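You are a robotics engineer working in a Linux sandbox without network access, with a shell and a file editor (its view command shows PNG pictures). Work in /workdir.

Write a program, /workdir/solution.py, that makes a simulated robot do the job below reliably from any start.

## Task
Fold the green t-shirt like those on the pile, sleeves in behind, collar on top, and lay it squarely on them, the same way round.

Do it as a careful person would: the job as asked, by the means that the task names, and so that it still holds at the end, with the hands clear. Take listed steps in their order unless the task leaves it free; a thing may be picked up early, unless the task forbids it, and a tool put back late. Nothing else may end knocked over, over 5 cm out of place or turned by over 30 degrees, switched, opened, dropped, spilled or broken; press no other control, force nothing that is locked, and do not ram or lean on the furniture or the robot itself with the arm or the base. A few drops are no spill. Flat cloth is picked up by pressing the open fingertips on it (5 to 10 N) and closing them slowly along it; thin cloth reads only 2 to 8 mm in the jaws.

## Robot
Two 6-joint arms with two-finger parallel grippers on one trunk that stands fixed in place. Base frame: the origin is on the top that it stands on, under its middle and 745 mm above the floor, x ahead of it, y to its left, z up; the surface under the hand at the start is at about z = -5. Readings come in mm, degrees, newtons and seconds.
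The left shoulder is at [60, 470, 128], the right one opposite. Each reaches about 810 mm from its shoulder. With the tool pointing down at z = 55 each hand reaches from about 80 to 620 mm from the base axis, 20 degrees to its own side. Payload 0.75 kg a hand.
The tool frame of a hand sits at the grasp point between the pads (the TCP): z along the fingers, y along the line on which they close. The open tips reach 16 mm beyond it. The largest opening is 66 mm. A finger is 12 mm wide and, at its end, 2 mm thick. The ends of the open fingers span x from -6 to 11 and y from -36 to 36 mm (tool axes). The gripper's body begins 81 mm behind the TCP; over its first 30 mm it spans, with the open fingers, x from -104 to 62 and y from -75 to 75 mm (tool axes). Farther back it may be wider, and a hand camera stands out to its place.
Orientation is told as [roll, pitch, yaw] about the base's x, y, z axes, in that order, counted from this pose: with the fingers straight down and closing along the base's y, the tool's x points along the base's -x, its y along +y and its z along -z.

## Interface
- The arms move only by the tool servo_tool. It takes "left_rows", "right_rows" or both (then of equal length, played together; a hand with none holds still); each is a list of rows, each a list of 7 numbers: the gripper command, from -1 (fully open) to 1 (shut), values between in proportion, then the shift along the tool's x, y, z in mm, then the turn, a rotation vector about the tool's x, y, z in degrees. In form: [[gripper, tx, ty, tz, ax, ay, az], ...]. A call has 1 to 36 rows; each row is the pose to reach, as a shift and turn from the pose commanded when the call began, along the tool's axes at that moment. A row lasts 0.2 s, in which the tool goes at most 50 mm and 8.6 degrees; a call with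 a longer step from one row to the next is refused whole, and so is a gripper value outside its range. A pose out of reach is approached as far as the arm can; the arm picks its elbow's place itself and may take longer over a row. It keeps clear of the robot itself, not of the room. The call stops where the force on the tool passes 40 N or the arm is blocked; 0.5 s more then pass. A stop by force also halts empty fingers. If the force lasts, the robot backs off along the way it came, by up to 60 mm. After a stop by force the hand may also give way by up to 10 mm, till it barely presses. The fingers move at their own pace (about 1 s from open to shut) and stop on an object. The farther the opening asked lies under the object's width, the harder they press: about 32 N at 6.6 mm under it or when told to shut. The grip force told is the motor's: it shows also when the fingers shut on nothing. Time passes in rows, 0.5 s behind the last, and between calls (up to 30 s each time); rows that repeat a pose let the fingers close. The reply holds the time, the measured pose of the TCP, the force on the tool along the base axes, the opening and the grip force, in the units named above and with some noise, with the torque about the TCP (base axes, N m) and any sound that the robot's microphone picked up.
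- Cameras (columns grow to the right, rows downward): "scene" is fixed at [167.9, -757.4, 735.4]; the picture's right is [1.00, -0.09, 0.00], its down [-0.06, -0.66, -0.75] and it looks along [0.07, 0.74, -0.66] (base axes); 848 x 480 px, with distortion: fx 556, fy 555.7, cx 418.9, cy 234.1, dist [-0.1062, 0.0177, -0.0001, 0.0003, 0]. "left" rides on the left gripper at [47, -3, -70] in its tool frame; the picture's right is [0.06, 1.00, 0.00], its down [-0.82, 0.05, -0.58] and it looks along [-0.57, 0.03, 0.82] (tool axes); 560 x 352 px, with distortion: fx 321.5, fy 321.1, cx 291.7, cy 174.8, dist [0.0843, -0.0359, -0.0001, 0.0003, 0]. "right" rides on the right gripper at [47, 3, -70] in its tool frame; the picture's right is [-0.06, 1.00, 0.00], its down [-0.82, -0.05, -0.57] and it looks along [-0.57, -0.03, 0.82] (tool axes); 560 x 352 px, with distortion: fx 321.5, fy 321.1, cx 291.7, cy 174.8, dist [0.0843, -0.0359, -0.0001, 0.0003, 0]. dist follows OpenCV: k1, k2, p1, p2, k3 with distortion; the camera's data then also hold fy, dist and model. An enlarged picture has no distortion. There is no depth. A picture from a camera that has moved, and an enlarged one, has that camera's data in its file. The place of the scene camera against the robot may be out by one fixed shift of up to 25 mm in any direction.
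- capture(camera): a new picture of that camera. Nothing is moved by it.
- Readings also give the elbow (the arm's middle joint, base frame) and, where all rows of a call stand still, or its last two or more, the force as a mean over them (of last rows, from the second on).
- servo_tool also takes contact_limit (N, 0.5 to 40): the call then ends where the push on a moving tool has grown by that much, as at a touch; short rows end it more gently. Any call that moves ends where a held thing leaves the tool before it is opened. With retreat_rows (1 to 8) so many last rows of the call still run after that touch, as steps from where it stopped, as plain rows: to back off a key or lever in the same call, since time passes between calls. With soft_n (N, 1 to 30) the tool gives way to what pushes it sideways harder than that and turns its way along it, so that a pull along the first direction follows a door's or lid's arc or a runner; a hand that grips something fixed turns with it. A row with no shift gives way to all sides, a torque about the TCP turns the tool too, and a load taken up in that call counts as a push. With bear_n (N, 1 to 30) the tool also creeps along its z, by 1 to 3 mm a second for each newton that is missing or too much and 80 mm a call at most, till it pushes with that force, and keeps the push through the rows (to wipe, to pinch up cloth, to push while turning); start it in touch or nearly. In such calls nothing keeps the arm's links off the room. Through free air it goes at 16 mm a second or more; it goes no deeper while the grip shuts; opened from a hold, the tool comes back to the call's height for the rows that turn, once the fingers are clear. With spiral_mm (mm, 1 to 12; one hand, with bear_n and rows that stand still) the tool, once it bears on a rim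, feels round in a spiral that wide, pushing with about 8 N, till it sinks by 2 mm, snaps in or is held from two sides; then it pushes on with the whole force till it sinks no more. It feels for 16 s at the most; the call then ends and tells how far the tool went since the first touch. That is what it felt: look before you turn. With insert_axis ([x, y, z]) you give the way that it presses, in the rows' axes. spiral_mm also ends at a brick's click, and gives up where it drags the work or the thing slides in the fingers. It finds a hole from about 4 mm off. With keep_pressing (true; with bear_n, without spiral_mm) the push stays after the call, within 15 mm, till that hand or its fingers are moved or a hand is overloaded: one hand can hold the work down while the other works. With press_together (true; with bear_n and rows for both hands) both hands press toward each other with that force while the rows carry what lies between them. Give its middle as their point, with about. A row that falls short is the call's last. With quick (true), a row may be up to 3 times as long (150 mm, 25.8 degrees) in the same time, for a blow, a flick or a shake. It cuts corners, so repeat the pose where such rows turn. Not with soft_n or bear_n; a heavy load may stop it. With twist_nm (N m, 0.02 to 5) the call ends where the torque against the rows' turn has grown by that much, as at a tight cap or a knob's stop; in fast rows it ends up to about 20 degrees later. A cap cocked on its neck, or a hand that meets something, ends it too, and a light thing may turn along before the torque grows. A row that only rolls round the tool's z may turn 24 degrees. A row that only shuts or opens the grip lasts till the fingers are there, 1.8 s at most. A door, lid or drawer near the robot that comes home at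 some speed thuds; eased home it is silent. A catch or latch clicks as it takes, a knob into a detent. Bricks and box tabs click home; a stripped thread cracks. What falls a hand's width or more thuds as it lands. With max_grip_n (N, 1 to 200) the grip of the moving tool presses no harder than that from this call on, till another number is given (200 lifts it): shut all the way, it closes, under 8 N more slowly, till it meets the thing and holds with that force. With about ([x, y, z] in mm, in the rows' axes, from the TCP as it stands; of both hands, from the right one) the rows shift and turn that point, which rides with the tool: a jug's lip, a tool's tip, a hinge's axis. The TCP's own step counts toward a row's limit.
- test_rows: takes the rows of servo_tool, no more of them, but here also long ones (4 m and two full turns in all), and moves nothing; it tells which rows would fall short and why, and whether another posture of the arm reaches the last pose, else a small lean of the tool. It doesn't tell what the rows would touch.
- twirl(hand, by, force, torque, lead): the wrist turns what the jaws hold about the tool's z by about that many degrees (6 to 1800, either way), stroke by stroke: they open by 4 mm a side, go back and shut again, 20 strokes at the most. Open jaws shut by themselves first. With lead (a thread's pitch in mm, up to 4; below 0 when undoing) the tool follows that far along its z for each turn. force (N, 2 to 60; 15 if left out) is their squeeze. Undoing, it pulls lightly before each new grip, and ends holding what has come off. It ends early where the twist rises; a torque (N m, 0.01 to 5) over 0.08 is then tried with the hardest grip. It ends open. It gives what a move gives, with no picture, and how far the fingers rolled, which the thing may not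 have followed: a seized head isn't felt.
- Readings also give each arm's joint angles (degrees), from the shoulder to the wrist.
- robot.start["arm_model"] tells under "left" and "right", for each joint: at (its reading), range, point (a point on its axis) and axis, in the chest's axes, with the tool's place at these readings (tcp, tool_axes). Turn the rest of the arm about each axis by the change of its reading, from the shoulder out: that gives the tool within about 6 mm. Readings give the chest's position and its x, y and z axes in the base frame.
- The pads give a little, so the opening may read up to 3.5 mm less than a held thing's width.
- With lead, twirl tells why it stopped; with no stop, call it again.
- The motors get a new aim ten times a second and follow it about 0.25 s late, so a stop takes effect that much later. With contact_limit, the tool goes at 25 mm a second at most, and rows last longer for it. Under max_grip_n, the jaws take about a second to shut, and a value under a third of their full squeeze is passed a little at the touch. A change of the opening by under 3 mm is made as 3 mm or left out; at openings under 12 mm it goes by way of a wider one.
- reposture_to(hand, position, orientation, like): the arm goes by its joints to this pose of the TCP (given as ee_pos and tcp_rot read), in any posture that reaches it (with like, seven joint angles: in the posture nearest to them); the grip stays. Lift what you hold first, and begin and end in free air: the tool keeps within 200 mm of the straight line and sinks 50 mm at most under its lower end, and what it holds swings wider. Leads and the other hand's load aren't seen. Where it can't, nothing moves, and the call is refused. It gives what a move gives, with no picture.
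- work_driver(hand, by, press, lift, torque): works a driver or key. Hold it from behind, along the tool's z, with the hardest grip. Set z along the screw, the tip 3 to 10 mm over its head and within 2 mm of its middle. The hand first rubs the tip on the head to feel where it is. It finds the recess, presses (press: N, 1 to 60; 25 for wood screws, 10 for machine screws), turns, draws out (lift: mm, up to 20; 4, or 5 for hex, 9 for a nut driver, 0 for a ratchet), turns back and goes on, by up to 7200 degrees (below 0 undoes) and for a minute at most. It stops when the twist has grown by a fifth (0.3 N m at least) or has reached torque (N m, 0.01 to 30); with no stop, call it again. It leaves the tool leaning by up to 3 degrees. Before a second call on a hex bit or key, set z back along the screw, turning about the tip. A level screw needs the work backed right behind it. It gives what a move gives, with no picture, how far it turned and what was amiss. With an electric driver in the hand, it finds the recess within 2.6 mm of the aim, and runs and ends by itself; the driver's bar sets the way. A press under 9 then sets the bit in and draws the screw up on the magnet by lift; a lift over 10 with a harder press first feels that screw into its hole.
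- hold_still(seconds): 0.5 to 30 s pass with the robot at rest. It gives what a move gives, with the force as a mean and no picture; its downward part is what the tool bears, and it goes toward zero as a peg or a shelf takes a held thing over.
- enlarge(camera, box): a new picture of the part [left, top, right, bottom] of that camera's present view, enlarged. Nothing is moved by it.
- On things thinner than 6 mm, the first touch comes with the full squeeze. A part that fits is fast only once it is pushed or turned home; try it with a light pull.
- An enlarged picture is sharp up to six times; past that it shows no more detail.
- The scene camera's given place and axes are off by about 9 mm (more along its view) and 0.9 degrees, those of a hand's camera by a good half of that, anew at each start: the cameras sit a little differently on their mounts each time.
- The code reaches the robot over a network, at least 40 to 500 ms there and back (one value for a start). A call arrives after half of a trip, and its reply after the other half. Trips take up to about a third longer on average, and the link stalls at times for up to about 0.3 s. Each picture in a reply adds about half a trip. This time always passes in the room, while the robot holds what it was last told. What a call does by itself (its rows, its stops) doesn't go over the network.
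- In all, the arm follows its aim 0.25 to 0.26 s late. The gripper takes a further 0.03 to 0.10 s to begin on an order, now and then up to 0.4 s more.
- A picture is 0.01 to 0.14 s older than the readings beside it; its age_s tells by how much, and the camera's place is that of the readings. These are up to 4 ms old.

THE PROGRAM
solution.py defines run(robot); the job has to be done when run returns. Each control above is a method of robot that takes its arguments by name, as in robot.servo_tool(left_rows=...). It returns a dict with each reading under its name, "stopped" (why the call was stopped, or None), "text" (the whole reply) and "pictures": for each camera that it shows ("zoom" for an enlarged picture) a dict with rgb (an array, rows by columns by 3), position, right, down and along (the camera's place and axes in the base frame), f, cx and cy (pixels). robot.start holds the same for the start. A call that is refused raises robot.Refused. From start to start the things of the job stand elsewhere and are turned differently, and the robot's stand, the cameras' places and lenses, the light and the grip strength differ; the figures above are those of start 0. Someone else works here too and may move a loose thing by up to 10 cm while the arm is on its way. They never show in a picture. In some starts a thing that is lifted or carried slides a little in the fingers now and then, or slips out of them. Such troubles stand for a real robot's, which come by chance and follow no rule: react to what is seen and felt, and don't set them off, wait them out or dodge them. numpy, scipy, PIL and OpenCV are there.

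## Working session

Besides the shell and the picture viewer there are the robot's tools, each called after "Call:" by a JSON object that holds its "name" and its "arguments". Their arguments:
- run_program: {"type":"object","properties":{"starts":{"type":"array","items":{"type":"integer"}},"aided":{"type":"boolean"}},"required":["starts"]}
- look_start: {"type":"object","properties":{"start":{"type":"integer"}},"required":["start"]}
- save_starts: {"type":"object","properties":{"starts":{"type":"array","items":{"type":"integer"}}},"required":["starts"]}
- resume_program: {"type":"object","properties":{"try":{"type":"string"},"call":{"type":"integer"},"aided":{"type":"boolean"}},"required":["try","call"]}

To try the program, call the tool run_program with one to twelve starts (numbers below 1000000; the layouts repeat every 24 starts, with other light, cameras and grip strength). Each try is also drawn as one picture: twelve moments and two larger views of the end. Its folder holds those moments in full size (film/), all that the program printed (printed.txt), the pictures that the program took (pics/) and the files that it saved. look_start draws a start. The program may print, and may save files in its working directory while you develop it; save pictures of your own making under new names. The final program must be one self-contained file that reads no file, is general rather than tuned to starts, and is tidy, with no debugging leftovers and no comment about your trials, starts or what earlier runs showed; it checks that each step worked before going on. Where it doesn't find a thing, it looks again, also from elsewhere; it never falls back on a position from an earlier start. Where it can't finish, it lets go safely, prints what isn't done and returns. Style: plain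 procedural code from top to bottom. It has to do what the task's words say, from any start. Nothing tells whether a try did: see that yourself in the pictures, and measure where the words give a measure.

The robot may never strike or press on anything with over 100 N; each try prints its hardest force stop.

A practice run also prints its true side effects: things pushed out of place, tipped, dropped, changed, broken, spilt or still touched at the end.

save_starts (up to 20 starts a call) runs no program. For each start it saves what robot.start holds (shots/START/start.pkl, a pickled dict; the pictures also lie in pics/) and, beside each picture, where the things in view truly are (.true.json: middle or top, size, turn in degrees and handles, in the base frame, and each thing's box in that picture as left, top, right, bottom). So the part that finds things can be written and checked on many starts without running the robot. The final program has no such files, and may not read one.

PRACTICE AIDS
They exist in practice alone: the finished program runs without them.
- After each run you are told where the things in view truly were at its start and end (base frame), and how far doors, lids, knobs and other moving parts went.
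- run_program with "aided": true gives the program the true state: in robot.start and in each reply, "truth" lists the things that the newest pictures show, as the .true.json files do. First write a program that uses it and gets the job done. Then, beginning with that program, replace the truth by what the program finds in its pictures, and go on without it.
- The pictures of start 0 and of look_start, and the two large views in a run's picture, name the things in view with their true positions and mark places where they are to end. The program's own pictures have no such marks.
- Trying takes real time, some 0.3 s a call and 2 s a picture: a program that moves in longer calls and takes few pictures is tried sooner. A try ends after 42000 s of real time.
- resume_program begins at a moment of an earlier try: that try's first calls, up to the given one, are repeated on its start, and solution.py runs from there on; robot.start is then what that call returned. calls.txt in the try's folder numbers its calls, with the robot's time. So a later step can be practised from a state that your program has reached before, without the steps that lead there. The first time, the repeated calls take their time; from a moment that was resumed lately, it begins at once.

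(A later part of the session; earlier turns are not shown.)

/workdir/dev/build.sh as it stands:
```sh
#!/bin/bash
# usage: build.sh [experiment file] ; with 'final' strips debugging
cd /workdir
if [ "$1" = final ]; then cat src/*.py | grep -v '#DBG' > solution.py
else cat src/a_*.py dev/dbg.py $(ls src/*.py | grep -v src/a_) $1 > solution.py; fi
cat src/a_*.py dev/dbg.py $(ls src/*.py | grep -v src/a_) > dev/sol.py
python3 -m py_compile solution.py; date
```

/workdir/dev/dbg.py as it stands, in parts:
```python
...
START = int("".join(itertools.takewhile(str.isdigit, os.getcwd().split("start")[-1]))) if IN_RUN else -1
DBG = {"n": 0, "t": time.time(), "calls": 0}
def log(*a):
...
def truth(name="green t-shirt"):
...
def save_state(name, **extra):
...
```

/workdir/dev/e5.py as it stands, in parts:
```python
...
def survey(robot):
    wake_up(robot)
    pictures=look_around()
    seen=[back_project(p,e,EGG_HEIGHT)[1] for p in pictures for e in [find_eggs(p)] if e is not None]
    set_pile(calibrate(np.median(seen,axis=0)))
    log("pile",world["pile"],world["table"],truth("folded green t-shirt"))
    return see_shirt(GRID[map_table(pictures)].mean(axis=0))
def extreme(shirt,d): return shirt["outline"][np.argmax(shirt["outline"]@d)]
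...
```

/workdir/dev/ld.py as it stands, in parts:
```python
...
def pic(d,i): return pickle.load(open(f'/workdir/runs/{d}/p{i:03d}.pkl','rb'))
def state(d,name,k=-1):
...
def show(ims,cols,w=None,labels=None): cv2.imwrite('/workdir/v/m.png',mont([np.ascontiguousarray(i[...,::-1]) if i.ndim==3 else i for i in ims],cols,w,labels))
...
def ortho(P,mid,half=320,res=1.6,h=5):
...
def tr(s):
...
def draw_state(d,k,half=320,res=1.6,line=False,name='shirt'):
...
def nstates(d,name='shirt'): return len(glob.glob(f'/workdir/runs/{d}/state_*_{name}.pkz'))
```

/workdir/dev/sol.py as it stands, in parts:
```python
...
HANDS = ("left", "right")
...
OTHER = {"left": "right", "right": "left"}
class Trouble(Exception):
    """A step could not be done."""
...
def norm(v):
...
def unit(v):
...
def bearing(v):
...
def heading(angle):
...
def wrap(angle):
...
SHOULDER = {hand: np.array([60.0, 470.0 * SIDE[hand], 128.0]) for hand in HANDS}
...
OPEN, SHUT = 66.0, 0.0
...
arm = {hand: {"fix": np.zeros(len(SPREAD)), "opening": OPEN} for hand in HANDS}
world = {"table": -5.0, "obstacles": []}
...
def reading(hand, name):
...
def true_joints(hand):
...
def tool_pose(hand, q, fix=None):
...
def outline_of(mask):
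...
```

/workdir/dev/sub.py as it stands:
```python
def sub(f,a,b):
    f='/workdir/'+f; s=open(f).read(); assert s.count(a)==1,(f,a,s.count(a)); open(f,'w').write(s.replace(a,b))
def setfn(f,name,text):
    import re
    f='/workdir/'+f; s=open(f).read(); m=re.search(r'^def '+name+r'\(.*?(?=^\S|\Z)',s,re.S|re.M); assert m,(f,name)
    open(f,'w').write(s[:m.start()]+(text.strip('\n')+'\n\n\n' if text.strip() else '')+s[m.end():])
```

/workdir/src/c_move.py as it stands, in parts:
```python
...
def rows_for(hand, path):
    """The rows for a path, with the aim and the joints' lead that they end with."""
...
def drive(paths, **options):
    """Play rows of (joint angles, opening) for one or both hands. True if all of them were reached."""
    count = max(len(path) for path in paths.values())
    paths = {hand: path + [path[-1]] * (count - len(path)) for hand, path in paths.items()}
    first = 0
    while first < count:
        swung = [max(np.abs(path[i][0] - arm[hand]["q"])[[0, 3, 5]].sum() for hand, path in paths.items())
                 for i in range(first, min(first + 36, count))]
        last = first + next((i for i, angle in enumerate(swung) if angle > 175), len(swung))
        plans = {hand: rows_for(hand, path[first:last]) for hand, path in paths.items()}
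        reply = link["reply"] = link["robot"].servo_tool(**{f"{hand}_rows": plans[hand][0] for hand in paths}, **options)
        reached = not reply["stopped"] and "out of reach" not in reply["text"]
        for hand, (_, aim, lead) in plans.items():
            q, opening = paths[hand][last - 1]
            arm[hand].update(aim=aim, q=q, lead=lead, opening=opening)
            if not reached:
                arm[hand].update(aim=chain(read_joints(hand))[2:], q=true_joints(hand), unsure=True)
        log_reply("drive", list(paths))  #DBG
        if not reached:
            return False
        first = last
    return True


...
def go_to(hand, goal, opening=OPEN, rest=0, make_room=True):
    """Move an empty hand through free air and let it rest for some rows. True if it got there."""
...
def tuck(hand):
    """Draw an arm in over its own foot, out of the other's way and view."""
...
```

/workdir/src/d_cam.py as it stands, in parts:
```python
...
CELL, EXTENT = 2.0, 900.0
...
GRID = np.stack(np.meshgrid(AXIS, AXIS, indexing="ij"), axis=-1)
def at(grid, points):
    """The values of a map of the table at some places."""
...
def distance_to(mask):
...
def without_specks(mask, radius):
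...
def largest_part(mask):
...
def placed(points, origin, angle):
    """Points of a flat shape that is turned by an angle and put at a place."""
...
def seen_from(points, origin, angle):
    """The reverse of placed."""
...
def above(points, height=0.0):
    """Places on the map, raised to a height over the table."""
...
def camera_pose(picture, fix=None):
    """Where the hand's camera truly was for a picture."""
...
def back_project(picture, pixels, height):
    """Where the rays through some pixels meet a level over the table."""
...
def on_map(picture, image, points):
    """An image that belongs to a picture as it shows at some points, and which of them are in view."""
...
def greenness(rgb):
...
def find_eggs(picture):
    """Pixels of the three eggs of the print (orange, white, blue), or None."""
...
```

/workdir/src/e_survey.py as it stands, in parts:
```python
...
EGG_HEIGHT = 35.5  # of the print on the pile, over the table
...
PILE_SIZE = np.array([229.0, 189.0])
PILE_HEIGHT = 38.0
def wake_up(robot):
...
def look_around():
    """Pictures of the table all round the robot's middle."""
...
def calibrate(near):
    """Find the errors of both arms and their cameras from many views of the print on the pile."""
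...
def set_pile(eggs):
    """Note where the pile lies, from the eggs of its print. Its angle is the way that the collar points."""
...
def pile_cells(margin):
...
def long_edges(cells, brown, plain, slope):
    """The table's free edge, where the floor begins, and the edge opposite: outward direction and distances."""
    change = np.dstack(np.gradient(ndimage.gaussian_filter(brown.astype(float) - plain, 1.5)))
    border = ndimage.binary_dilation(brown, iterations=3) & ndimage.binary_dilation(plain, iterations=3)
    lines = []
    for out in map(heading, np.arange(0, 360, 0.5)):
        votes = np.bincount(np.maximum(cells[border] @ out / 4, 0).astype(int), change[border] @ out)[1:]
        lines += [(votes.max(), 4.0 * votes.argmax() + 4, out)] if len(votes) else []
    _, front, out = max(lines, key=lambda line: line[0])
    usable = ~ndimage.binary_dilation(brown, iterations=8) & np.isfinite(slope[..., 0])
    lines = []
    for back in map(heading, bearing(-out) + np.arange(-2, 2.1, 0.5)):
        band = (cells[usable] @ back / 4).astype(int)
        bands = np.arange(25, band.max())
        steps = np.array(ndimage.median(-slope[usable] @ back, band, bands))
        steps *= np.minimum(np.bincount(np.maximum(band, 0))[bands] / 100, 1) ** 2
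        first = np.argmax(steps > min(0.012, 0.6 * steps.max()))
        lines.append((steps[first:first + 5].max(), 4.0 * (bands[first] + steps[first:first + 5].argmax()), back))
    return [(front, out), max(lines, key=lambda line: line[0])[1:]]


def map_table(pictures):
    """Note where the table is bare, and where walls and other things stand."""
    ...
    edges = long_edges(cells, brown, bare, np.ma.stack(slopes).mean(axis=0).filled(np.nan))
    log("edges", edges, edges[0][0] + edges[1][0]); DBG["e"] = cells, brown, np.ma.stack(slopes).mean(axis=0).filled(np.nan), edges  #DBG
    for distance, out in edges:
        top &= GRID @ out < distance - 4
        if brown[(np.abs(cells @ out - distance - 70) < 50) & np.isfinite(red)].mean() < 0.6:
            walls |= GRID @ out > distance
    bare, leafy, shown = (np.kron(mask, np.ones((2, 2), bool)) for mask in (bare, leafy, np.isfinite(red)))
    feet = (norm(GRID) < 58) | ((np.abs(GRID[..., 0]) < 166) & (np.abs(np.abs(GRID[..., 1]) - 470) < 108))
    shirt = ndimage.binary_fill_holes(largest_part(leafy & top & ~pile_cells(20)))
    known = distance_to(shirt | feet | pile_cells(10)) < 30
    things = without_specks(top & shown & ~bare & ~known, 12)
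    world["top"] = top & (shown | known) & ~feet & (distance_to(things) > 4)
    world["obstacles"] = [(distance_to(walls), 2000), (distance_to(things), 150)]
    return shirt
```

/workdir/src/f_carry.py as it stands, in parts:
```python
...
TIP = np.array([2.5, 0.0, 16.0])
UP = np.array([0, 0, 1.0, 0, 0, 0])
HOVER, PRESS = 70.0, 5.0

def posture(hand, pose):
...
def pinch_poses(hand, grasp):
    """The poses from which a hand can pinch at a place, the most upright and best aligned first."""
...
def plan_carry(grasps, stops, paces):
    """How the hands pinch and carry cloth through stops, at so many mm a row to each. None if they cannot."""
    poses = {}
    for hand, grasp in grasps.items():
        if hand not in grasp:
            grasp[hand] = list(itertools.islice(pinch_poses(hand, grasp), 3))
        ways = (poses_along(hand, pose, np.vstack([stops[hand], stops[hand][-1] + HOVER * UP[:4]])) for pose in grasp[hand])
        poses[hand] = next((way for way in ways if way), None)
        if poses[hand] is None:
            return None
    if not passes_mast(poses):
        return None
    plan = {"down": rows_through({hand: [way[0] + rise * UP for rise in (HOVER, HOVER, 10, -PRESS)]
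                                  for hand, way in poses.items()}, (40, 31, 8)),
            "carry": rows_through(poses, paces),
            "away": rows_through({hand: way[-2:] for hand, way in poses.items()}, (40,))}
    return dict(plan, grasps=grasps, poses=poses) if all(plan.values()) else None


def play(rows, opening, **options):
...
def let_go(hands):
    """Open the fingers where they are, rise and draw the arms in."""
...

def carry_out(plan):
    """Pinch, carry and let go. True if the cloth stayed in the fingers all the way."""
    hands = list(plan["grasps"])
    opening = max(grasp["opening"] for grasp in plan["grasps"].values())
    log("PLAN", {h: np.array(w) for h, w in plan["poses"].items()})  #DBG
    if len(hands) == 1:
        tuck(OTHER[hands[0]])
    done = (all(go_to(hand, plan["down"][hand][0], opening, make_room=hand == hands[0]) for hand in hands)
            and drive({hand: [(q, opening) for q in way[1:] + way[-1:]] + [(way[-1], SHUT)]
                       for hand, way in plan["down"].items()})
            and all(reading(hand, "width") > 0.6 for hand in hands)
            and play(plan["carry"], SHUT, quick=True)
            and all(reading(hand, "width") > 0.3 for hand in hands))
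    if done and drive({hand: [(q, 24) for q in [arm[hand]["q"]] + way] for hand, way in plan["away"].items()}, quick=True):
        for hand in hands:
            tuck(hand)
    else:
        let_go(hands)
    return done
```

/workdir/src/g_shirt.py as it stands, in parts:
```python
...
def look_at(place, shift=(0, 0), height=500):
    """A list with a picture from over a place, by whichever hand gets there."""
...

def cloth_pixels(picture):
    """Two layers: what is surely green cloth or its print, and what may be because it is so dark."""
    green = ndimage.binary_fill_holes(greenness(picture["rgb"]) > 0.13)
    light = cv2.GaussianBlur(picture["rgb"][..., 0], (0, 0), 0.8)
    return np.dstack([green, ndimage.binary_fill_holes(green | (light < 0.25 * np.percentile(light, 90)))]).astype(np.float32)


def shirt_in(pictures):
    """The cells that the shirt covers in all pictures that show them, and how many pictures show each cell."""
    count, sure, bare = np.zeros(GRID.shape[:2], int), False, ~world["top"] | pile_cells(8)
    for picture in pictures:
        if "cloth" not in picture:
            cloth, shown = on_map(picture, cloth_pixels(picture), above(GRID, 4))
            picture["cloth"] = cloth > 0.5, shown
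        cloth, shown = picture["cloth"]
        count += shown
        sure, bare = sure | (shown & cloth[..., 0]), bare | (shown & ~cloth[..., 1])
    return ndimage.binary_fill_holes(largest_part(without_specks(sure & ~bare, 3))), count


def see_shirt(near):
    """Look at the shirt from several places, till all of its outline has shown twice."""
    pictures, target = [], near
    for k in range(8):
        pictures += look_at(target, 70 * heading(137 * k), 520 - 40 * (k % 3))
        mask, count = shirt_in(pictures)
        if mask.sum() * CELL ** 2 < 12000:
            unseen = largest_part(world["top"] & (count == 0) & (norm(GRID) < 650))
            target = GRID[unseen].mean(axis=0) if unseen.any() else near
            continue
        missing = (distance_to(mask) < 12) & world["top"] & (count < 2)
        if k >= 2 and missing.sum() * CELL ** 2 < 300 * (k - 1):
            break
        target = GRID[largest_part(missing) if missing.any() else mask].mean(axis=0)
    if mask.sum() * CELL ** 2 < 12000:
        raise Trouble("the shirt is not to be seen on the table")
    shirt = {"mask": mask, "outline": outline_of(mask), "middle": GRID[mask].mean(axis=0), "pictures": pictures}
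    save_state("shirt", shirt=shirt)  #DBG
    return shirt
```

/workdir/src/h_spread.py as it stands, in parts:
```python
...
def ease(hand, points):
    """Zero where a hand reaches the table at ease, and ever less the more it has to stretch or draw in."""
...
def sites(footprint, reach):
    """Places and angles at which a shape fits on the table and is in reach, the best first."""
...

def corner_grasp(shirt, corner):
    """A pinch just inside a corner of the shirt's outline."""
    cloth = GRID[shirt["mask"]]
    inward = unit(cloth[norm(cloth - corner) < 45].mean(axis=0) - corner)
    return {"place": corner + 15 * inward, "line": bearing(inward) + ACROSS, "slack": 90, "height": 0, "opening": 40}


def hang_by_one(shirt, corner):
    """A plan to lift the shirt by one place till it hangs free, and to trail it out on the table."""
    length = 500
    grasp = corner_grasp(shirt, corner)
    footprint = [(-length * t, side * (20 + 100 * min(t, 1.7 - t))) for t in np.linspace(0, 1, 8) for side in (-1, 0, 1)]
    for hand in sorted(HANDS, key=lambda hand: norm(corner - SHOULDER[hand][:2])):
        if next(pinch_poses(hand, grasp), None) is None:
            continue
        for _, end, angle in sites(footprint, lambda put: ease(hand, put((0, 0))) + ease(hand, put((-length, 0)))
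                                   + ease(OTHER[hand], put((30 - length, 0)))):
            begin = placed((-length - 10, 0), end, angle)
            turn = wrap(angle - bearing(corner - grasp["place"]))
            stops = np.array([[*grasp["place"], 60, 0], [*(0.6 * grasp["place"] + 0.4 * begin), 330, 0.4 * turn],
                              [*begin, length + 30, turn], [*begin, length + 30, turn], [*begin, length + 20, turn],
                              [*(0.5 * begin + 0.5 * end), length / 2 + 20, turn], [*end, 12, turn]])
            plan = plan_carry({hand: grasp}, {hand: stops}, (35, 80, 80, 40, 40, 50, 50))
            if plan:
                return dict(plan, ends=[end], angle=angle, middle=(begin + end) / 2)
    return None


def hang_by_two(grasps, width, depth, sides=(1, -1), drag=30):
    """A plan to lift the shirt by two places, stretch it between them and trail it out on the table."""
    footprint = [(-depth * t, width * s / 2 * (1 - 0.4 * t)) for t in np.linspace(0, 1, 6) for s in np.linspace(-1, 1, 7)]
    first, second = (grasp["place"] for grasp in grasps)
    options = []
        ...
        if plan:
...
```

```bash
cd /workdir && sed -i 's/min(0.012, 0.6/min(0.035, 0.6/' src/e_survey.py && dev/build.sh dev/e5.py && cat > /tmp/t.py <<'E'
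exec(open('/workdir/dev/ld.py').read())
ims=[]
for d,k in (('011_start4',2),('011_start13',3)):
    im,px,s=draw_state(d,k,280,0.8,True); t=tr(s); ims.append(im)
    c=np.array(t['own_corners']+[t['neck']])[:,:2]
    print(s['shirt']['middle'],c,norm(c[:,None]-c[None]))
    o=s['shirt']['outline']; ap=cv2.approxPolyDP(o.astype('f')[:,None],4,True)[:,0]
    if k==2: print(seen_from(ap,(c[2]+c[3])/2,bearing(c[3]-c[2])-90).round(), seen_from(c,(c[2]+c[3])/2,bearing(c[3]-c[2])-90))
    else: print(seen_from(ap,(c[0]+c[1])/2,bearing(c[0]-c[1])-90).round(),seen_from(c,(c[0]+c[1])/2,bearing(c[0]-c[1])-90))
s=state('010_start9','survey'); set_pile(s['eggs']); P=[pic('011_start9',i) for i in range(1,15)]; m=map_table(P)
im,px=ortho(P,(200,0),500,1000/700); cv2.polylines(im,[np.array([px(p) for p in outline_of(m)])],True,(255,0,255),1); ims.append(im)
show(ims,3,560)
E
python3 /tmp/t.py | tr -s ' ' | tr '\n' ' '
```

```text
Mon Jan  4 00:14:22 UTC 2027
[277.5 206.3] [[286. 138.]  [ 40. 110.]  [341. -7.]  [334. 461.]  [433. 234.]] [[ 0. 247.6 155.1 326.5 175.6]  [247.6 0. 322.9 457.9 412.1]  [155.1 322.9 0. 468.1 258. ]  [326.5 457.9 468.1 0. 247.6]  [175.6 412.1 258. 247.6 0. ]] [[-300. -135.]  [-280. -143.]  [ -84. -156.]  [ -80. -164.]  [ -90. -198.]  [ -17. -241.]  [ -7. -237.]  [ 52. -146.]  [ 82. -66.]  [ 98. -48.]  [ 87. 10.]  [ 97. 60.]  [ 82. 82.]  [ 49. 166.]  [ 10. 225.]  [ -22. 239.]  [ -71. 190.]  [ -59. 160.]  [-196. -0.]  [-263. -65.]  [-257. -71.]  [-277. -97.]  [-299. -109.]  [-313. -108.]] [[ -52.8 -88.2]  [-299.2 -112.5]  [ -0. -234. ]  [ 0. 234. ]  [ 95.6 5.6]] [413.9 17.6] [[ 267. 183.]  [ 256. -137.]  [ 546. -210.]  [ 541. 258.]  [ 455. 28.]] [[ 0. 320.2 482. 284.1 243.7]  [320.2 0. 299. 487.1 258.5]  [482. 299. 0. 468. 254.8]  [284.1 487.1 468. 0. 245.6]  [243.7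 258.5 254.8 245.6 0. ]] [[ -4. -155.]  [ 242. -153.]  [ 253. -170.]  [ 253. -194.]  [ 274. -200.]  [ 297. -231.]  [ 307. -231.]  [ 310. -204.]  [ 299. -173.]  [ 303. -117.]  [ 285. 153.]  [ 297. 177.]  [ 289. 221.]  [ 274. 243.]  [ 268. 240.]  [ 269. 228.]  [ 229. 159.]  [ -5. 149.]  [ -10. 19.]] [[ 0. 160.1]  [ -0. -160.1]  [ 292.3 -223.1]  [ 271.3 244.5]  [ 193.2 11.6]] edges [(np.float64(112.0), array([-1. , -0.1])), (np.float64(636.0), array([1. , 0.1]))] 748.0 
```

View /workdir/v/m.png

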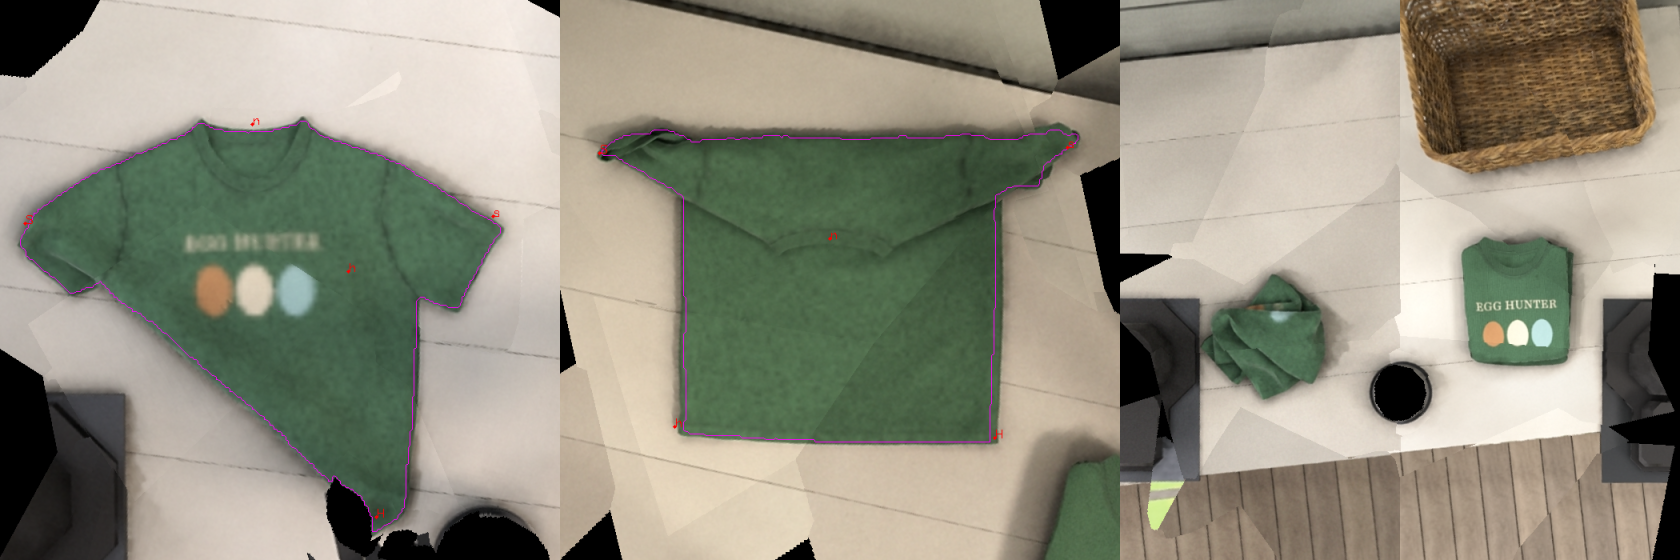

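```bash
cd /workdir && cat > /tmp/t.py <<'E'
exec(open('/workdir/dev/sub.py').read())
sub('src/e_survey.py','largest_part(leafy & top & ~pile_cells(20))','largest_part(leafy & (red < -0.7) & top & (norm(GRID) < 650) & ~pile_cells(20))')
setfn('src/g_shirt.py','cloth_pixels','''def cloth_pixels(picture):
    """One where a picture shows green cloth or its print, zero elsewhere, and a half where it is too dark to tell."""
    green = ndimage.binary_fill_holes(greenness(picture["rgb"]) > 0.15)
    light = cv2.GaussianBlur(picture["rgb"][..., 0], (0, 0), 0.8)
    return np.maximum(green, 0.49 * (light < 0.25 * np.percentile(light, 90))).astype(np.float32)


def from_above(pictures, height):
    """Cloth and colours on a level, each cell as it shows from most nearly overhead, and how often it shows."""
    total, weights, count = 0, 1e-12, 0
    for picture in pictures:
        if height not in picture:
            layers, shown = on_map(picture, np.dstack([cloth_pixels(picture), picture["rgb"]]), above(GRID, height))
            eye = camera_pose(picture)[0]
            picture[height] = layers, (shown / (1 + (norm(GRID - eye[:2]) / (0.2 * eye[2])) ** 2) ** 4).astype(np.float32)
        layers, weight = picture[height]
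        total, weights, count = total + layers * weight[..., None], weights + weight, count + (weight > 0)
    layers = total / weights[..., None]
    return layers[..., 0] > 0.5, layers[..., 1:], count
''')
setfn('src/g_shirt.py','shirt_in','''def shirt_in(pictures):
    """The shirt on the table as some pictures show it, or None, and how many of them show each cell."""
    cloth, colours, count = from_above(pictures, 4)
    mask = without_specks(cloth & world["top"] & ~pile_cells(8), 3)
    mask = ndimage.binary_fill_holes(~without_specks(~largest_part(mask), 5))
    if mask.sum() * CELL ** 2 < 12000:
        return None, count
    inner = distance_to(~mask) > 6
    printed = inner & (colours[..., 0] > 1.6 * np.median(colours[inner, 0]))
    return {"mask": mask, "outline": outline_of(mask), "middle": GRID[mask].mean(axis=0), "outside": distance_to(mask),
            "print": GRID[printed], "light": colours[..., 1]}, count
''')
setfn('src/g_shirt.py','see_shirt','''def see_shirt(near):
    """Look at the shirt from several places, till all of its outline has shown twice."""
    pictures, target, shirt = [], near, None
    for k in range(9):
        pictures += look_at(target, 70 * heading(137 * k), 520 - 40 * (k % 3))
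        if not pictures:
            continue
        shirt, count = shirt_in(pictures)
        missing = world["top"] & ((shirt["outside"] < 12) & (count < 2) if shirt else (norm(GRID) < 650) & (count == 0))
        if shirt and k >= 2 and missing.sum() * CELL ** 2 < 300 * (k - 1):
            break
        target = GRID[largest_part(missing)].mean(axis=0) if missing.any() else shirt["middle"] if shirt else near
    if shirt is None:
        raise Trouble("the shirt is not to be seen on the table")
    save_state("shirt", shirt=dict(shirt, pictures=pictures, outside=None, light=None))  #DBG
    return shirt
''')
open('/workdir/src/g_shirt.py','a').write('''# ---------------------------------------------------------------- the shirt's pattern
# In the pattern x runs from the hem to the collar. A fold is (bearing, distance): what lies beyond that line is
# turned over. A lie is [x, y, angle] of the pattern on the table, followed by its folds.

HEM, ARMPIT, CUFF, SLEEVE_TIP, SEAM, NECK, COLLAR = HALF_PATTERN = np.array(
    [[0, 160], [222, 160], [213, 200], [296, 240], [357, 147], [388, 68], [404, 53]], float)
MIRROR = np.array([1, -1])
PATTERN = np.vstack([HALF_PATTERN, [395, 0], HALF_PATTERN[::-1] * MIRROR])
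PRINT = np.array([[x, y] for x in (220, 235, 250) for y in (-41, 0, 41)] + [[283, y] for y in (-55, -20, 20, 55)], float)


def turned_over(points, fold):
    out = heading(fold[0])
    return points - 2 * np.maximum(points @ out - fold[1], 0)[..., None] * out


def on_table(points, lie):
    """Where points of the pattern have got to."""
    for fold in lie[3:].reshape(-1, 2):
        points = turned_over(points, fold)
    return placed(points, lie[:2], lie[2])


def cut(polygon, beyond):
    """The part of a polygon in which a linear measure, given at its corners, is above zero."""
    corners = []
    for i in range(len(polygon)):
        if (beyond[i - 1] > 0) != (beyond[i] > 0):
            corners.append(polygon[i] + (polygon[i - 1] - polygon[i]) * beyond[i] / (beyond[i] - beyond[i - 1]))
        if beyond[i] > 0:
            corners.append(polygon[i])
    return np.reshape(corners, (-1, 2))


def layers_of(lie):
    """The flat pieces between the folds, as polygons on the table."""
    layers = [PATTERN]
    for fold in lie[3:].reshape(-1, 2):
        pieces = [cut(layer, side * (layer @ heading(fold[0]) - fold[1])) for side in (-1, 1) for layer in layers]
        layers = [turned_over(piece, fold) for piece in pieces if len(piece)]
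    return [placed(layer, lie[:2], lie[2]).astype(np.float32) for layer in layers]


def inside(polygon, points):
    return np.array([cv2.pointPolygonTest(polygon, point, True) for point in np.reshape(points, (-1, 2)).tolist()])


def rim_of(polygon, step):
    return np.vstack([np.linspace(a, b, int(norm(b - a) / step) + 1, endpoint=False)
                      for a, b in zip(polygon, np.roll(polygon, -1, axis=0))])


def refined(shirt, lie, trust=0.01):
    """The lie near a given one that fits the shirt's outline best, and by how much it misses on average."""
    outline, rim = shirt["outline"][::len(shirt["outline"]) // 90], rim_of(PATTERN, 35)

    def misfit(x):
        return np.r_[np.max([inside(layer, outline) for layer in layers_of(x)], axis=0),
                     ndimage.map_coordinates(shirt["outside"], (on_table(rim, x).T + EXTENT) / CELL, float, order=1),
                     trust * (x - lie)]

    fit = least_squares(lambda x: misfit(lie + x - 1000), np.full(len(lie), 1000.0), diff_step=2e-4, loss="soft_l1",
                        f_scale=4, max_nfev=25, ftol=1e-3)
    return lie + fit.x - 1000, np.abs(fit.fun[:-len(lie)]).sum() / len(outline)


def profile(points, middle):
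    """How far points reach from a middle in 72 directions."""
    return ((points - middle) @ np.array([heading(angle) for angle in range(0, 360, 5)]).T).max(axis=0)


def recognise(shirt):
    """The lie, flat or with one fold, that explains the shirt's outline, and by how much it misses."""
    def middle(points):
        moments = cv2.moments(cv2.convexHull(points.astype(np.float32)))
        return np.array([moments["m10"], moments["m01"]]) / moments["m00"]

    seen, guesses = profile(shirt["outline"], middle(shirt["outline"])), []
    for angle, depth in itertools.product(range(0, 360, 10), range(0, 260, 25)):
        fold = [angle, (PATTERN @ heading(angle)).max() - depth]
        corners = np.vstack(layers_of(np.r_[0, 0, 0, fold]))
        own = profile(corners, middle(corners))
        errors = [norm(np.roll(own, k) - seen) for k in range(72)]
        turn = 5 * np.argmin(errors)
        guesses.append((min(errors), np.r_[placed(-middle(corners), middle(shirt["outline"]), turn), turn, fold]))
    tried = []
    for _, lie in sorted(guesses, key=lambda guess: guess[0]):
        if len(tried) < 14 and all(np.abs(wrap(lie[2:4] - other[2:4])).max() > 22 for other in tried):
            tried.append(lie)
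    flat, folded = (min((refined(shirt, lie) for lie in lies), key=lambda fit: fit[1]) for lies in (
        [np.r_[placed((-205, 0), shirt["middle"], turn), turn] for turn in range(0, 360, 45)], tried))
    return flat if flat[1] < folded[1] + 1.0 else folded


''')
E
python3 /tmp/t.py; dev/build.sh dev/e5.py; cat >> dev/ld.py <<'E'
def reshirt(d,k):
    s=state(d,'shirt',k); return shirt_in([pic(d,i) for i in s['shirt']['pictures']])[0]
def draw_lie(im,px,lie):
    for l,c in zip(layers_of(lie),itertools.cycle(((255,255,0),(0,255,255),(255,0,255)))): cv2.polylines(im,[np.array([px(p) for p in l])],True,c,1)
E
cat > dev/t_fit.py <<'E'
exec(open('/workdir/dev/ld.py').read())
run,starts,ks,cols,w=sys.argv[1],sys.argv[2].split(','),[int(k) for k in sys.argv[3].split(',')],int(sys.argv[4]),int(sys.argv[5])
ims=[];lab=[]
for n in starts:
    d=f'{run}_start{n}'
    for k in ks:
        if k>=nstates(d): continue
        im,px,s=draw_state(d,k,320,640/w); sh=reshirt(d,k); t=time.time(); lie,err=recognise(sh); draw_lie(im,px,lie)
        ims.append(im); lab.append(f'{n}:{k} e{err:.1f} A{sh["mask"].sum()*4/1000:.0f} p{len(sh["print"])} t{time.time()-t:.1f}')
show(ims,cols,w,lab)
E
python3 dev/t_fit.py 011 19,13,0,2,4,5,23,16 2,3 6 260
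```

```text
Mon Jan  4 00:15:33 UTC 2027
```

View /workdir/v/m.png

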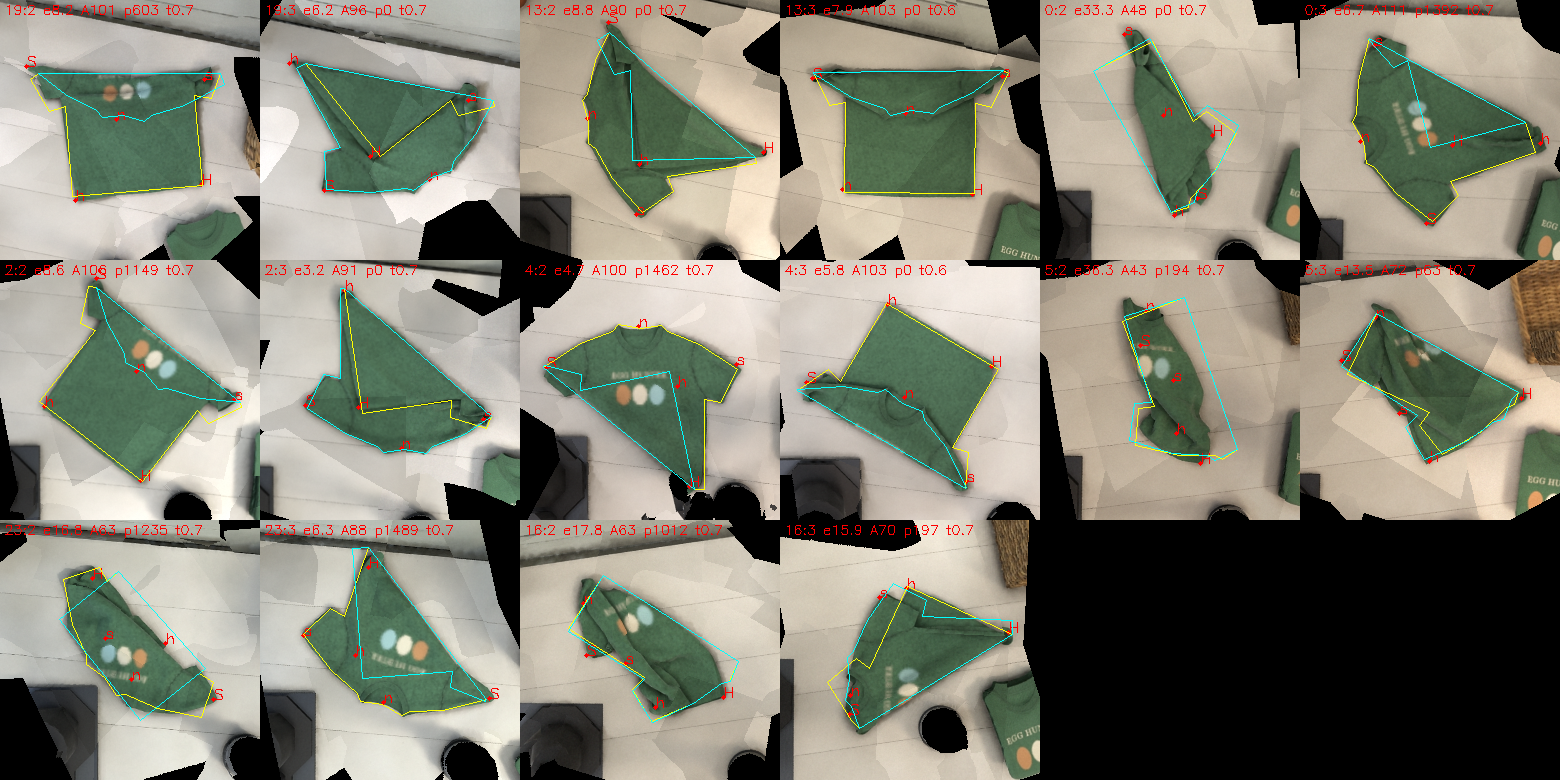

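```bash
cd /workdir && cat > /tmp/t.py <<'E'
exec(open('/workdir/dev/sub.py').read())
sub('src/g_shirt.py','> 1.6 * np.median','> 1.45 * np.median')
open('/workdir/src/g_shirt.py','a').write('''def lies_face_up(shirt, lie):
    """Whether the front is uppermost in the part of the shirt that is not turned over."""
    spots = on_table(PRINT, lie)
    shows = np.array([(norm(shirt["print"] - spot) < 20).sum() > 12 for spot in spots])
    layers = layers_of(lie)
    if len(layers) == 1:
        return shows.mean() > 0.3
    light = np.log(shirt["light"] + 5).astype(np.float32)
    creases = cv2.dilate(cv2.morphologyEx(light, cv2.MORPH_BLACKHAT, np.ones((7, 7))), np.ones((11, 11)))
    turned = PRINT @ heading(lie[3]) > lie[4]
    scores = {}
    for top in (0, 1):
        rim = rim_of(layers[top], 8)
        rim = rim[inside(layers[1 - top], rim) > 20]
        open_to_view = (turned == top) | (inside(layers[top], spots) < 0)
        for up in (False, True):
            expected = open_to_view & (turned != up)
            scores[up, top] = (10 * np.median(at(creases, rim)) if len(rim) else 0) - (expected != shows).sum()
    log("face", scores)  #DBG
    return max(scores, key=scores.get)[0]


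''')
sub('src/f_carry.py','HOVER, PRESS = 70.0, 5.0','HOVER, PRESS = 70.0, 3.0')
sub('src/f_carry.py','(HOVER, HOVER, 10, -PRESS)','(HOVER, HOVER, 11, -PRESS)')
setfn('src/f_carry.py','carry_out','''def pinch(plan, opening):
    """Set the open fingertips down on the cloth, press with a few newtons and shut them. True if all hold cloth."""
    if not drive({hand: [(q, opening) for q in way[1:]] for hand, way in plan["down"].items()}):
        return False
    for press in (1.0, -0.5):
        rows = {}
        for hand, way in plan["poses"].items():
            tcp, axes = tool_pose(hand, true_joints(hand))
            pose = way[0].copy()
            pose[2] = (tcp + axes @ TIP)[2] - world["table"] - press * norm(pose[:2] - SHOULDER[hand][:2]) / 110
            q = posture(hand, pose)
            rows[hand] = [(arm[hand]["q"] if q is None else q, width) for width in (reading(hand, "width").clip(0, OPEN), SHUT)]
        if drive(rows):
            return all(reading(hand, "width") > 0.6 for hand in rows)
    return False


def carry_out(plan):
    """Pinch, carry and let go. True if the cloth stayed in the fingers all the way."""
    hands = list(plan["grasps"])
    opening = max(grasp["opening"] for grasp in plan["grasps"].values())
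    log("PLAN", *[f"{h[0]} {w[0]} -> {w[-2]}" for h, w in plan["poses"].items()])  #DBG
    if len(hands) == 1:
        tuck(OTHER[hands[0]])
    done = (all(go_to(hand, plan["down"][hand][0], opening, make_room=hand == hands[0]) for hand in hands)
            and pinch(plan, opening) and play(plan["carry"], SHUT, quick=True)
            and all(reading(hand, "width") > 0.3 for hand in hands))
    if done and drive({hand: [(q, 26) for q in [arm[hand]["q"]] + way] for hand, way in plan["away"].items()}, quick=True):
        for hand in hands:
            tuck(hand)
    else:
        let_go(hands)
    return done
''')
sub('src/c_move.py','''        swung = [max(np.abs(path[i][0] - arm[hand]["q"])[[0, 3, 5]].sum() for hand, path in paths.items())
                 for i in range(first, min(first + 36, count))]
        last = first + next((i for i, angle in enumerate(swung) if angle > 175), len(swung))''','''        turns = np.max([norm(np.array(rows_for(hand, path[first:first + 36])[0])[:, 4:]) for hand, path in paths.items()], axis=0)
        last = first + next((i for i, turn in enumerate(turns) if turn > 175), len(turns))''')
setfn('src/h_spread.py','corner_grasp','''def corner_grasp(shirt, corner, height=0):
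    """A pinch just inside a corner of the shirt's outline."""
    cloth = GRID[shirt["mask"]]
    inward = unit(cloth[norm(cloth - corner) < 45].mean(axis=0) - corner)
    return {"place": corner + 15 * inward, "line": bearing(inward) + ACROSS, "slack": 90, "height": height, "opening": 40}


def corner_near(shirt, place, outward, within=45):
    """The point of the outline, near a place, that reaches farthest in a direction."""
    outline = shirt["outline"]
    distances = norm(outline - place)
    return outline[np.argmax(outline @ unit(outward) - 0.3 * distances - 5 * np.maximum(distances - within, 0))]
''')
sub('src/h_spread.py','def hang_by_one(shirt, corner):','def hang_by_one(shirt, corner, height=0):')
sub('src/h_spread.py','grasp = corner_grasp(shirt, corner)','grasp = corner_grasp(shirt, corner, height)')
setfn('src/h_spread.py','hang_by_two','''def hang_by_two(grasps, width, shape, later=(), sides=(1, -1), drag=25):
    """A plan to lift the shirt by two places, stretch it between them and trail it out on the table.

    The shape that it takes lies behind the grasps (x below zero), which are at y = +-width / 2. The places later,
    given likewise, should come to lie in reach. A side of -1 mirrors all of it.
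    """
    depth = -shape[:, 0].min()
    footprint = np.vstack([rim_of(shape, 60), rim_of((shape + shape.mean(axis=0)) / 2, 90)])
    first, second = (grasp["place"] for grasp in grasps)
    options = []
    for hands, side in itertools.product((HANDS, HANDS[::-1]), sides):
        if all(next(pinch_poses(hand, grasp), None) is not None for hand, grasp in zip(hands, grasps)):
            ends = np.array([(0, side * width / 2), (0, -side * width / 2)])
            options += [(*site, hands, ends) for site in sites(footprint * [1, side], lambda put: sum(
                ease(hand, put(end)) + ease(hand, put(end - (depth, 0))) for hand, end in zip(hands, ends)) + sum(
                np.maximum(*(ease(hand, put(place * [1, side])) for hand in HANDS)) for place in later))]
    for score, origin, angle, hands, ends in sorted(options, key=lambda option: -option[0])[:80]:
        begins, ends = placed(ends - (depth + drag, 0), origin, angle), placed(ends, origin, angle)
        turn = wrap(bearing(ends[1] - ends[0]) - bearing(second - first))
        stops = {hand: np.array([[*place, 60, 0], [*(0.6 * place + 0.4 * begin), 0.75 * depth, 0.4 * turn],
                                 [*begin, depth + 40, turn], [*begin, depth + 40, turn], [*begin, depth + 25, turn],
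                                 [*(0.5 * begin + 0.5 * end), depth / 2 + 20, turn], [*end, 12, turn]])
                 for hand, place, begin, end in zip(hands, (first, second), begins, ends)}
        plan = abs(turn) < 120 and plan_carry(dict(zip(hands, grasps)), stops, (35, 70, 70, 40, 40, 50, 50))
        if plan:
            return dict(plan, angle=angle, middle=(begins + ends).mean(axis=0) / 2, score=score)
    return None


def lay_flat(shirt, lie, pair, turn_over):
    """A plan to lay the shirt flat by two neighbouring points of its pattern, if both lie open."""
    middle = np.array([210.0, 0.0])
    layers = layers_of(lie)
    grasps = []
    for point in pair:
        place = on_table(point, lie)
        if sum(inside(layer, place)[0] > -12 for layer in layers) > 1 and abs(point @ heading(lie[3]) - lie[4]) > 50:
            return None
        if point[0] > SEAM[0]:
            grasps.append(corner_grasp(shirt, corner_near(shirt, place, (0, 0))))
        else:
            grasps.append(corner_grasp(shirt, corner_near(shirt, place, place - shirt["middle"])))
    along = unit(pair[0] - pair[1])
    out = np.array([along[1], -along[0]])
    side = np.sign((pair[0] - middle) @ out)

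    def local(points):
        return (points - pair.mean(axis=0)) @ np.c_[side * out, along]

    width = norm(pair[0] - pair[1]) - (4 if pair[0, 0] > SEAM[0] else 22)
    return hang_by_two(grasps, width, local(PATTERN), local(np.array([HEM, HEM * MIRROR, CUFF, CUFF * MIRROR])),
                       [-side if turn_over else side])
''')
open('/workdir/src/i_fold.py','w').write('''# ---------------------------------------------------------------- folding

def fold_over(grasp, target, landing, rise=0.33):
    """A plan to turn cloth over with one hand, along a low arch from a pinch to a target."""
    span = target - grasp["place"]
    peak = rise * norm(span)
    stops = np.array([[*(grasp["place"] + share * span), height, 0] for share, height in (
        (0.08, 0.35 * peak + 5), (0.33, peak + 5), (0.6, peak + 10), (0.87, 0.45 * peak + landing), (1, landing))])
    for hand in sorted(HANDS, key=lambda hand: -ease(hand, np.array([grasp["place"], target])).sum()):
        plan = plan_carry({hand: grasp}, {hand: stops}, (25, 35, 35, 35, 25))
        if plan:
            return plan
    return None


def onto_pile(grasp, collar, turn_over):
    """A plan to lift the folded shirt by its fold and trail it onto the pile."""
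    origin, angle = world["pile"]
    begin, end = placed([(PILE_SIZE[0] / 2 + 30, 0), (12 - PILE_SIZE[0] / 2, 0)], origin, angle)
    top = PILE_SIZE[0] + PILE_HEIGHT
    least = wrap(angle - collar + 180 * turn_over)
    for hand, turn in itertools.product(HANDS, (least, least - 360 * np.sign(least))):
        start = placed((110, 0), grasp["place"], collar)
        stops = np.array([[*grasp["place"], 40, 0], [*start, top + 30, 0], [*begin, top + 30, turn], [*begin, top + 30, turn],
                          [*begin, top, turn], [*(begin + end) / 2, PILE_HEIGHT + 115, turn], [*end, PILE_HEIGHT + 12, turn]])
        plan = plan_carry({hand: grasp}, {hand: stops}, (25, 40, 40, 20, 15, 30, 30))
        if plan:
            return plan
    return None


''')
open('/workdir/dev/e6.py','w').write('''ORDER=[23,19,16,9,5,13,0,21,2,4,1,7]
V=ORDER.index(START) if START in ORDER else 0
ACROSS = 90 * (V % 2)
def survey(robot):
    wake_up(robot)
    pictures=look_around()
    seen=[back_project(p,e,EGG_HEIGHT)[1] for p in pictures for e in [find_eggs(p)] if e is not None]
    set_pile(calibrate(np.median(seen,axis=0)))
    log("pile",world["pile"],world["table"],truth("folded green t-shirt"))
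    return see_shirt(GRID[map_table(pictures)].mean(axis=0))
def extreme(shirt,d): return shirt["outline"][np.argmax(shirt["outline"]@d)]
SH=np.array([366.,125])
PAIRS={"hems":np.array([HEM,HEM*MIRROR]),"shoulders":np.array([SH,SH*MIRROR]),"sideA":np.array([HEM,SLEEVE_TIP]),"sideB":np.array([HEM,SLEEVE_TIP])*MIRROR}
def next_spread(shirt,last):
    o=shirt["outline"]; lie,err=recognise(shirt)
    log("FIT",lie,err)
    if err<11:
        up=lies_face_up(shirt,lie)
        if len(lie)==3 and not up: return "flat",lie
        for over in (up,not up):
            plans={k:lay_flat(shirt,lie,p,over) for k,p in PAIRS.items()}
            log("OPTIONS up",up,"over",over,{k:p and round(p["score"]) for k,p in plans.items()})
            plans={k:p for k,p in plans.items() if p and p["score"]>-40}
            if plans:
                k=max(plans,key=lambda k:plans[k]["score"]); return k,plans[k]
    if last and len(last["grasps"])==1:
        a=extreme(shirt,heading(last["angle"])); b=o[np.argmax(norm(o-a))]
        log("LENGTH",norm(a-b))
        if norm(a-b)>440:
            g=[corner_grasp(shirt,a),corner_grasp(shirt,b)]; w=norm(g[0]["place"]-g[1]["place"])
            plan=hang_by_two(g,w,np.array([(0,w/2),(-290,w/4),(-290,-w/4),(0,-w/2)]))
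            if plan and plan["score"]>-40: return "two",plan
        plan=hang_by_one(shirt,b)
        if plan: return "one",plan
    cs=[extreme(shirt,heading(a)) for a in range(0,360,20)]
    for c in sorted(cs,key=lambda c:-norm(c-shirt["middle"])):
        plan=hang_by_one(shirt,c,6 if shirt["mask"].sum()<10000 else 0)
        if plan: return "heap",plan
    return "none",None
def do(name,plan,near):
    log("STEP",name,bool(plan))
    if not plan: raise Trouble(name)
    log("RESULT",carry_out(plan))
    return see_shirt(near)
@guarded
def run(robot):
    shirt=survey(robot); last=None
    for step in range(6):
        name,plan=next_spread(shirt,last)
        if name=="flat": break
        if step==5: return
        shirt=do(name,plan,plan["middle"] if plan else None); last=plan
    lie=plan; W=90
    for s in (1,-1):
        m=np.array([1,s]); mid=(CUFF+SLEEVE_TIP)/2
        sleeve=mid+15*unit([40,-83]); hem=HEM+[12,-12]; cuff=CUFF+[14,-8]
        for k,p in enumerate(((sleeve,hem),(cuff,hem),(hem,sleeve))[V%3]):
            g=dict(place=placed(p*m,lie[:2],lie[2]),line=lie[2]+90+ACROSS,slack=90,height=0,opening=40)
            if k==1 and p is hem:
                c=corner_near(shirt,placed(HEM*m,lie[:2],lie[2]),placed((-.5,s),0,lie[2])); log("hem moved",seen_from(c,lie[:2],lie[2])-HEM*m)
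                g["place"]=corner_grasp(shirt,c)["place"]
                if abs(seen_from(c,lie[:2],lie[2])[1])<110: continue
            shirt=do(f"side{s}.{k}",fold_over(g,placed(np.array([p[0],2*W-p[1]+6])*m,lie[:2],lie[2]),16),shirt["middle"])
        lie,err=refined(shirt,np.r_[lie,90*s,W]); log("FIT",lie,err)
    over=(V//6)%2
    a,b=((380,0),(-20,0)) if not over else ((14,0),(335,0))
    g=dict(place=placed(a,lie[:2],lie[2]),line=lie[2]+ACROSS,slack=90,height=0,opening=40)
    shirt=do(f"half{over}",fold_over(g,placed(b,lie[:2],lie[2]),22,0.25),shirt["middle"])
    collar=lie[2]+(0 if over else 180)
    loc=seen_from(shirt["outline"],shirt["middle"],collar); x=loc[np.abs(loc[:,1])<20,0].min()
    g=dict(place=placed((x+12,0),shirt["middle"],collar),line=collar,slack=45,height=3,opening=56)
    plan=onto_pile(g,collar,over); log("STEP pile",bool(plan))
    if plan:
        log("RESULT",carry_out(plan))
        P=sum((look_at(world["pile"][0],70*heading(120*k),450) for k in range(3)),[])
        save_state("shirt",shirt=dict(pictures=P,middle=world["pile"][0]))
''')
E
python3 /tmp/t.py; dev/build.sh dev/e6.py; cat > /tmp/t.py <<'E'
exec(open('/workdir/dev/ld.py').read())
exec(open('/workdir/dev/e6.py').read()); sol.ACROSS=0
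for n,k in ((19,2),(19,3),(13,2),(13,3),(0,3),(2,2),(2,3),(4,2),(4,3),(23,3)):
    sh=reshirt(f'011_start{n}',k); t=time.time(); print('==',n,k); r=next_spread(sh,None); print(r[0],round(time.time()-t,1))
E
python3 /tmp/t.py | sed 's/np.float[0-9]*//g; s/\(\.[0-9]\)[0-9]*/\1/g' | grep -v FIT
```

```text
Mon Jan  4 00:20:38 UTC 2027
== 19 2
face {(False, 0): np.int64(-9), (True, 0): np.int64(-4), (False, 1): (-8.1), (True, 1): (-8.1)}
OPTIONS up True over True {'hems': 78, 'shoulders': None, 'sideA': 73, 'sideB': 55}
hems 2.3
== 19 3
face {(False, 0): (-0.3), (True, 0): (2.6), (False, 1): np.int64(-13), (True, 1): np.int64(0)}
OPTIONS up True over True {'hems': None, 'shoulders': 79, 'sideA': 49, 'sideB': None}
shoulders 1.4
== 13 2
face {(False, 0): np.int64(0), (True, 0): np.int64(-13), (False, 1): (2.4), (True, 1): (1.4)}
OPTIONS up False over False {'hems': None, 'shoulders': None, 'sideA': 70, 'sideB': None}
sideA 1.4
== 13 3
face {(False, 0): np.int64(0), (True, 0): np.int64(-13), (False, 1): (2.4), (True, 1): (2.4)}
OPTIONS up False over False {'hems': 80, 'shoulders': None, 'sideA': 70, 'sideB': 73}
hems 2.1
== 0 3
face {(False, 0): np.int64(-13), (True, 0): np.int64(0), (False, 1): (-11.9), (True, 1): (-3.9)}
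OPTIONS up True over True {'hems': None, 'shoulders': 74, 'sideA': 14, 'sideB': None}
shoulders 2.0
== 2 2
face {(False, 0): np.int64(-13), (True, 0): np.int64(0), (False, 1): (-12.2), (True, 1): (-12.2)}
OPTIONS up True over True {'hems': 64, 'shoulders': None, 'sideA': None, 'sideB': 54}
hems 1.8
== 2 3
face {(False, 0): (2.5), (True, 0): (2.5), (False, 1): np.int64(-13), (True, 1): np.int64(0)}
OPTIONS up False over False {'hems': None, 'shoulders': 79, 'sideA': None, 'sideB': None}
shoulders 1.4
== 4 2
face {(False, 0): np.int64(-13), (True, 0): np.int64(0), (False, 1): (-12.0), (True, 1): (-9.0)}
OPTIONS up True over True {'hems': None, 'shoulders': 55, 'sideA': None, 'sideB': 9}
shoulders 2.4
== 4 3
face {(False, 0): np.int64(0), (True, 0): np.int64(-13), (False, 1): (4.3), (True, 1): (4.3)}
OPTIONS up False over False {'hems': 19, 'shoulders': None, 'sideA': 9, 'sideB': None}
hems 2.7
== 23 3
face {(False, 0): (-0.3), (True, 0): (12.6), (False, 1): (-12.0), (True, 1): (-12.0)}
OPTIONS up True over True {'hems': None, 'shoulders': None, 'sideA': None, 'sideB': None}
OPTIONS up True over False {'hems': None, 'shoulders': 18, 'sideA': None, 'sideB': None}
shoulders 5.3
```

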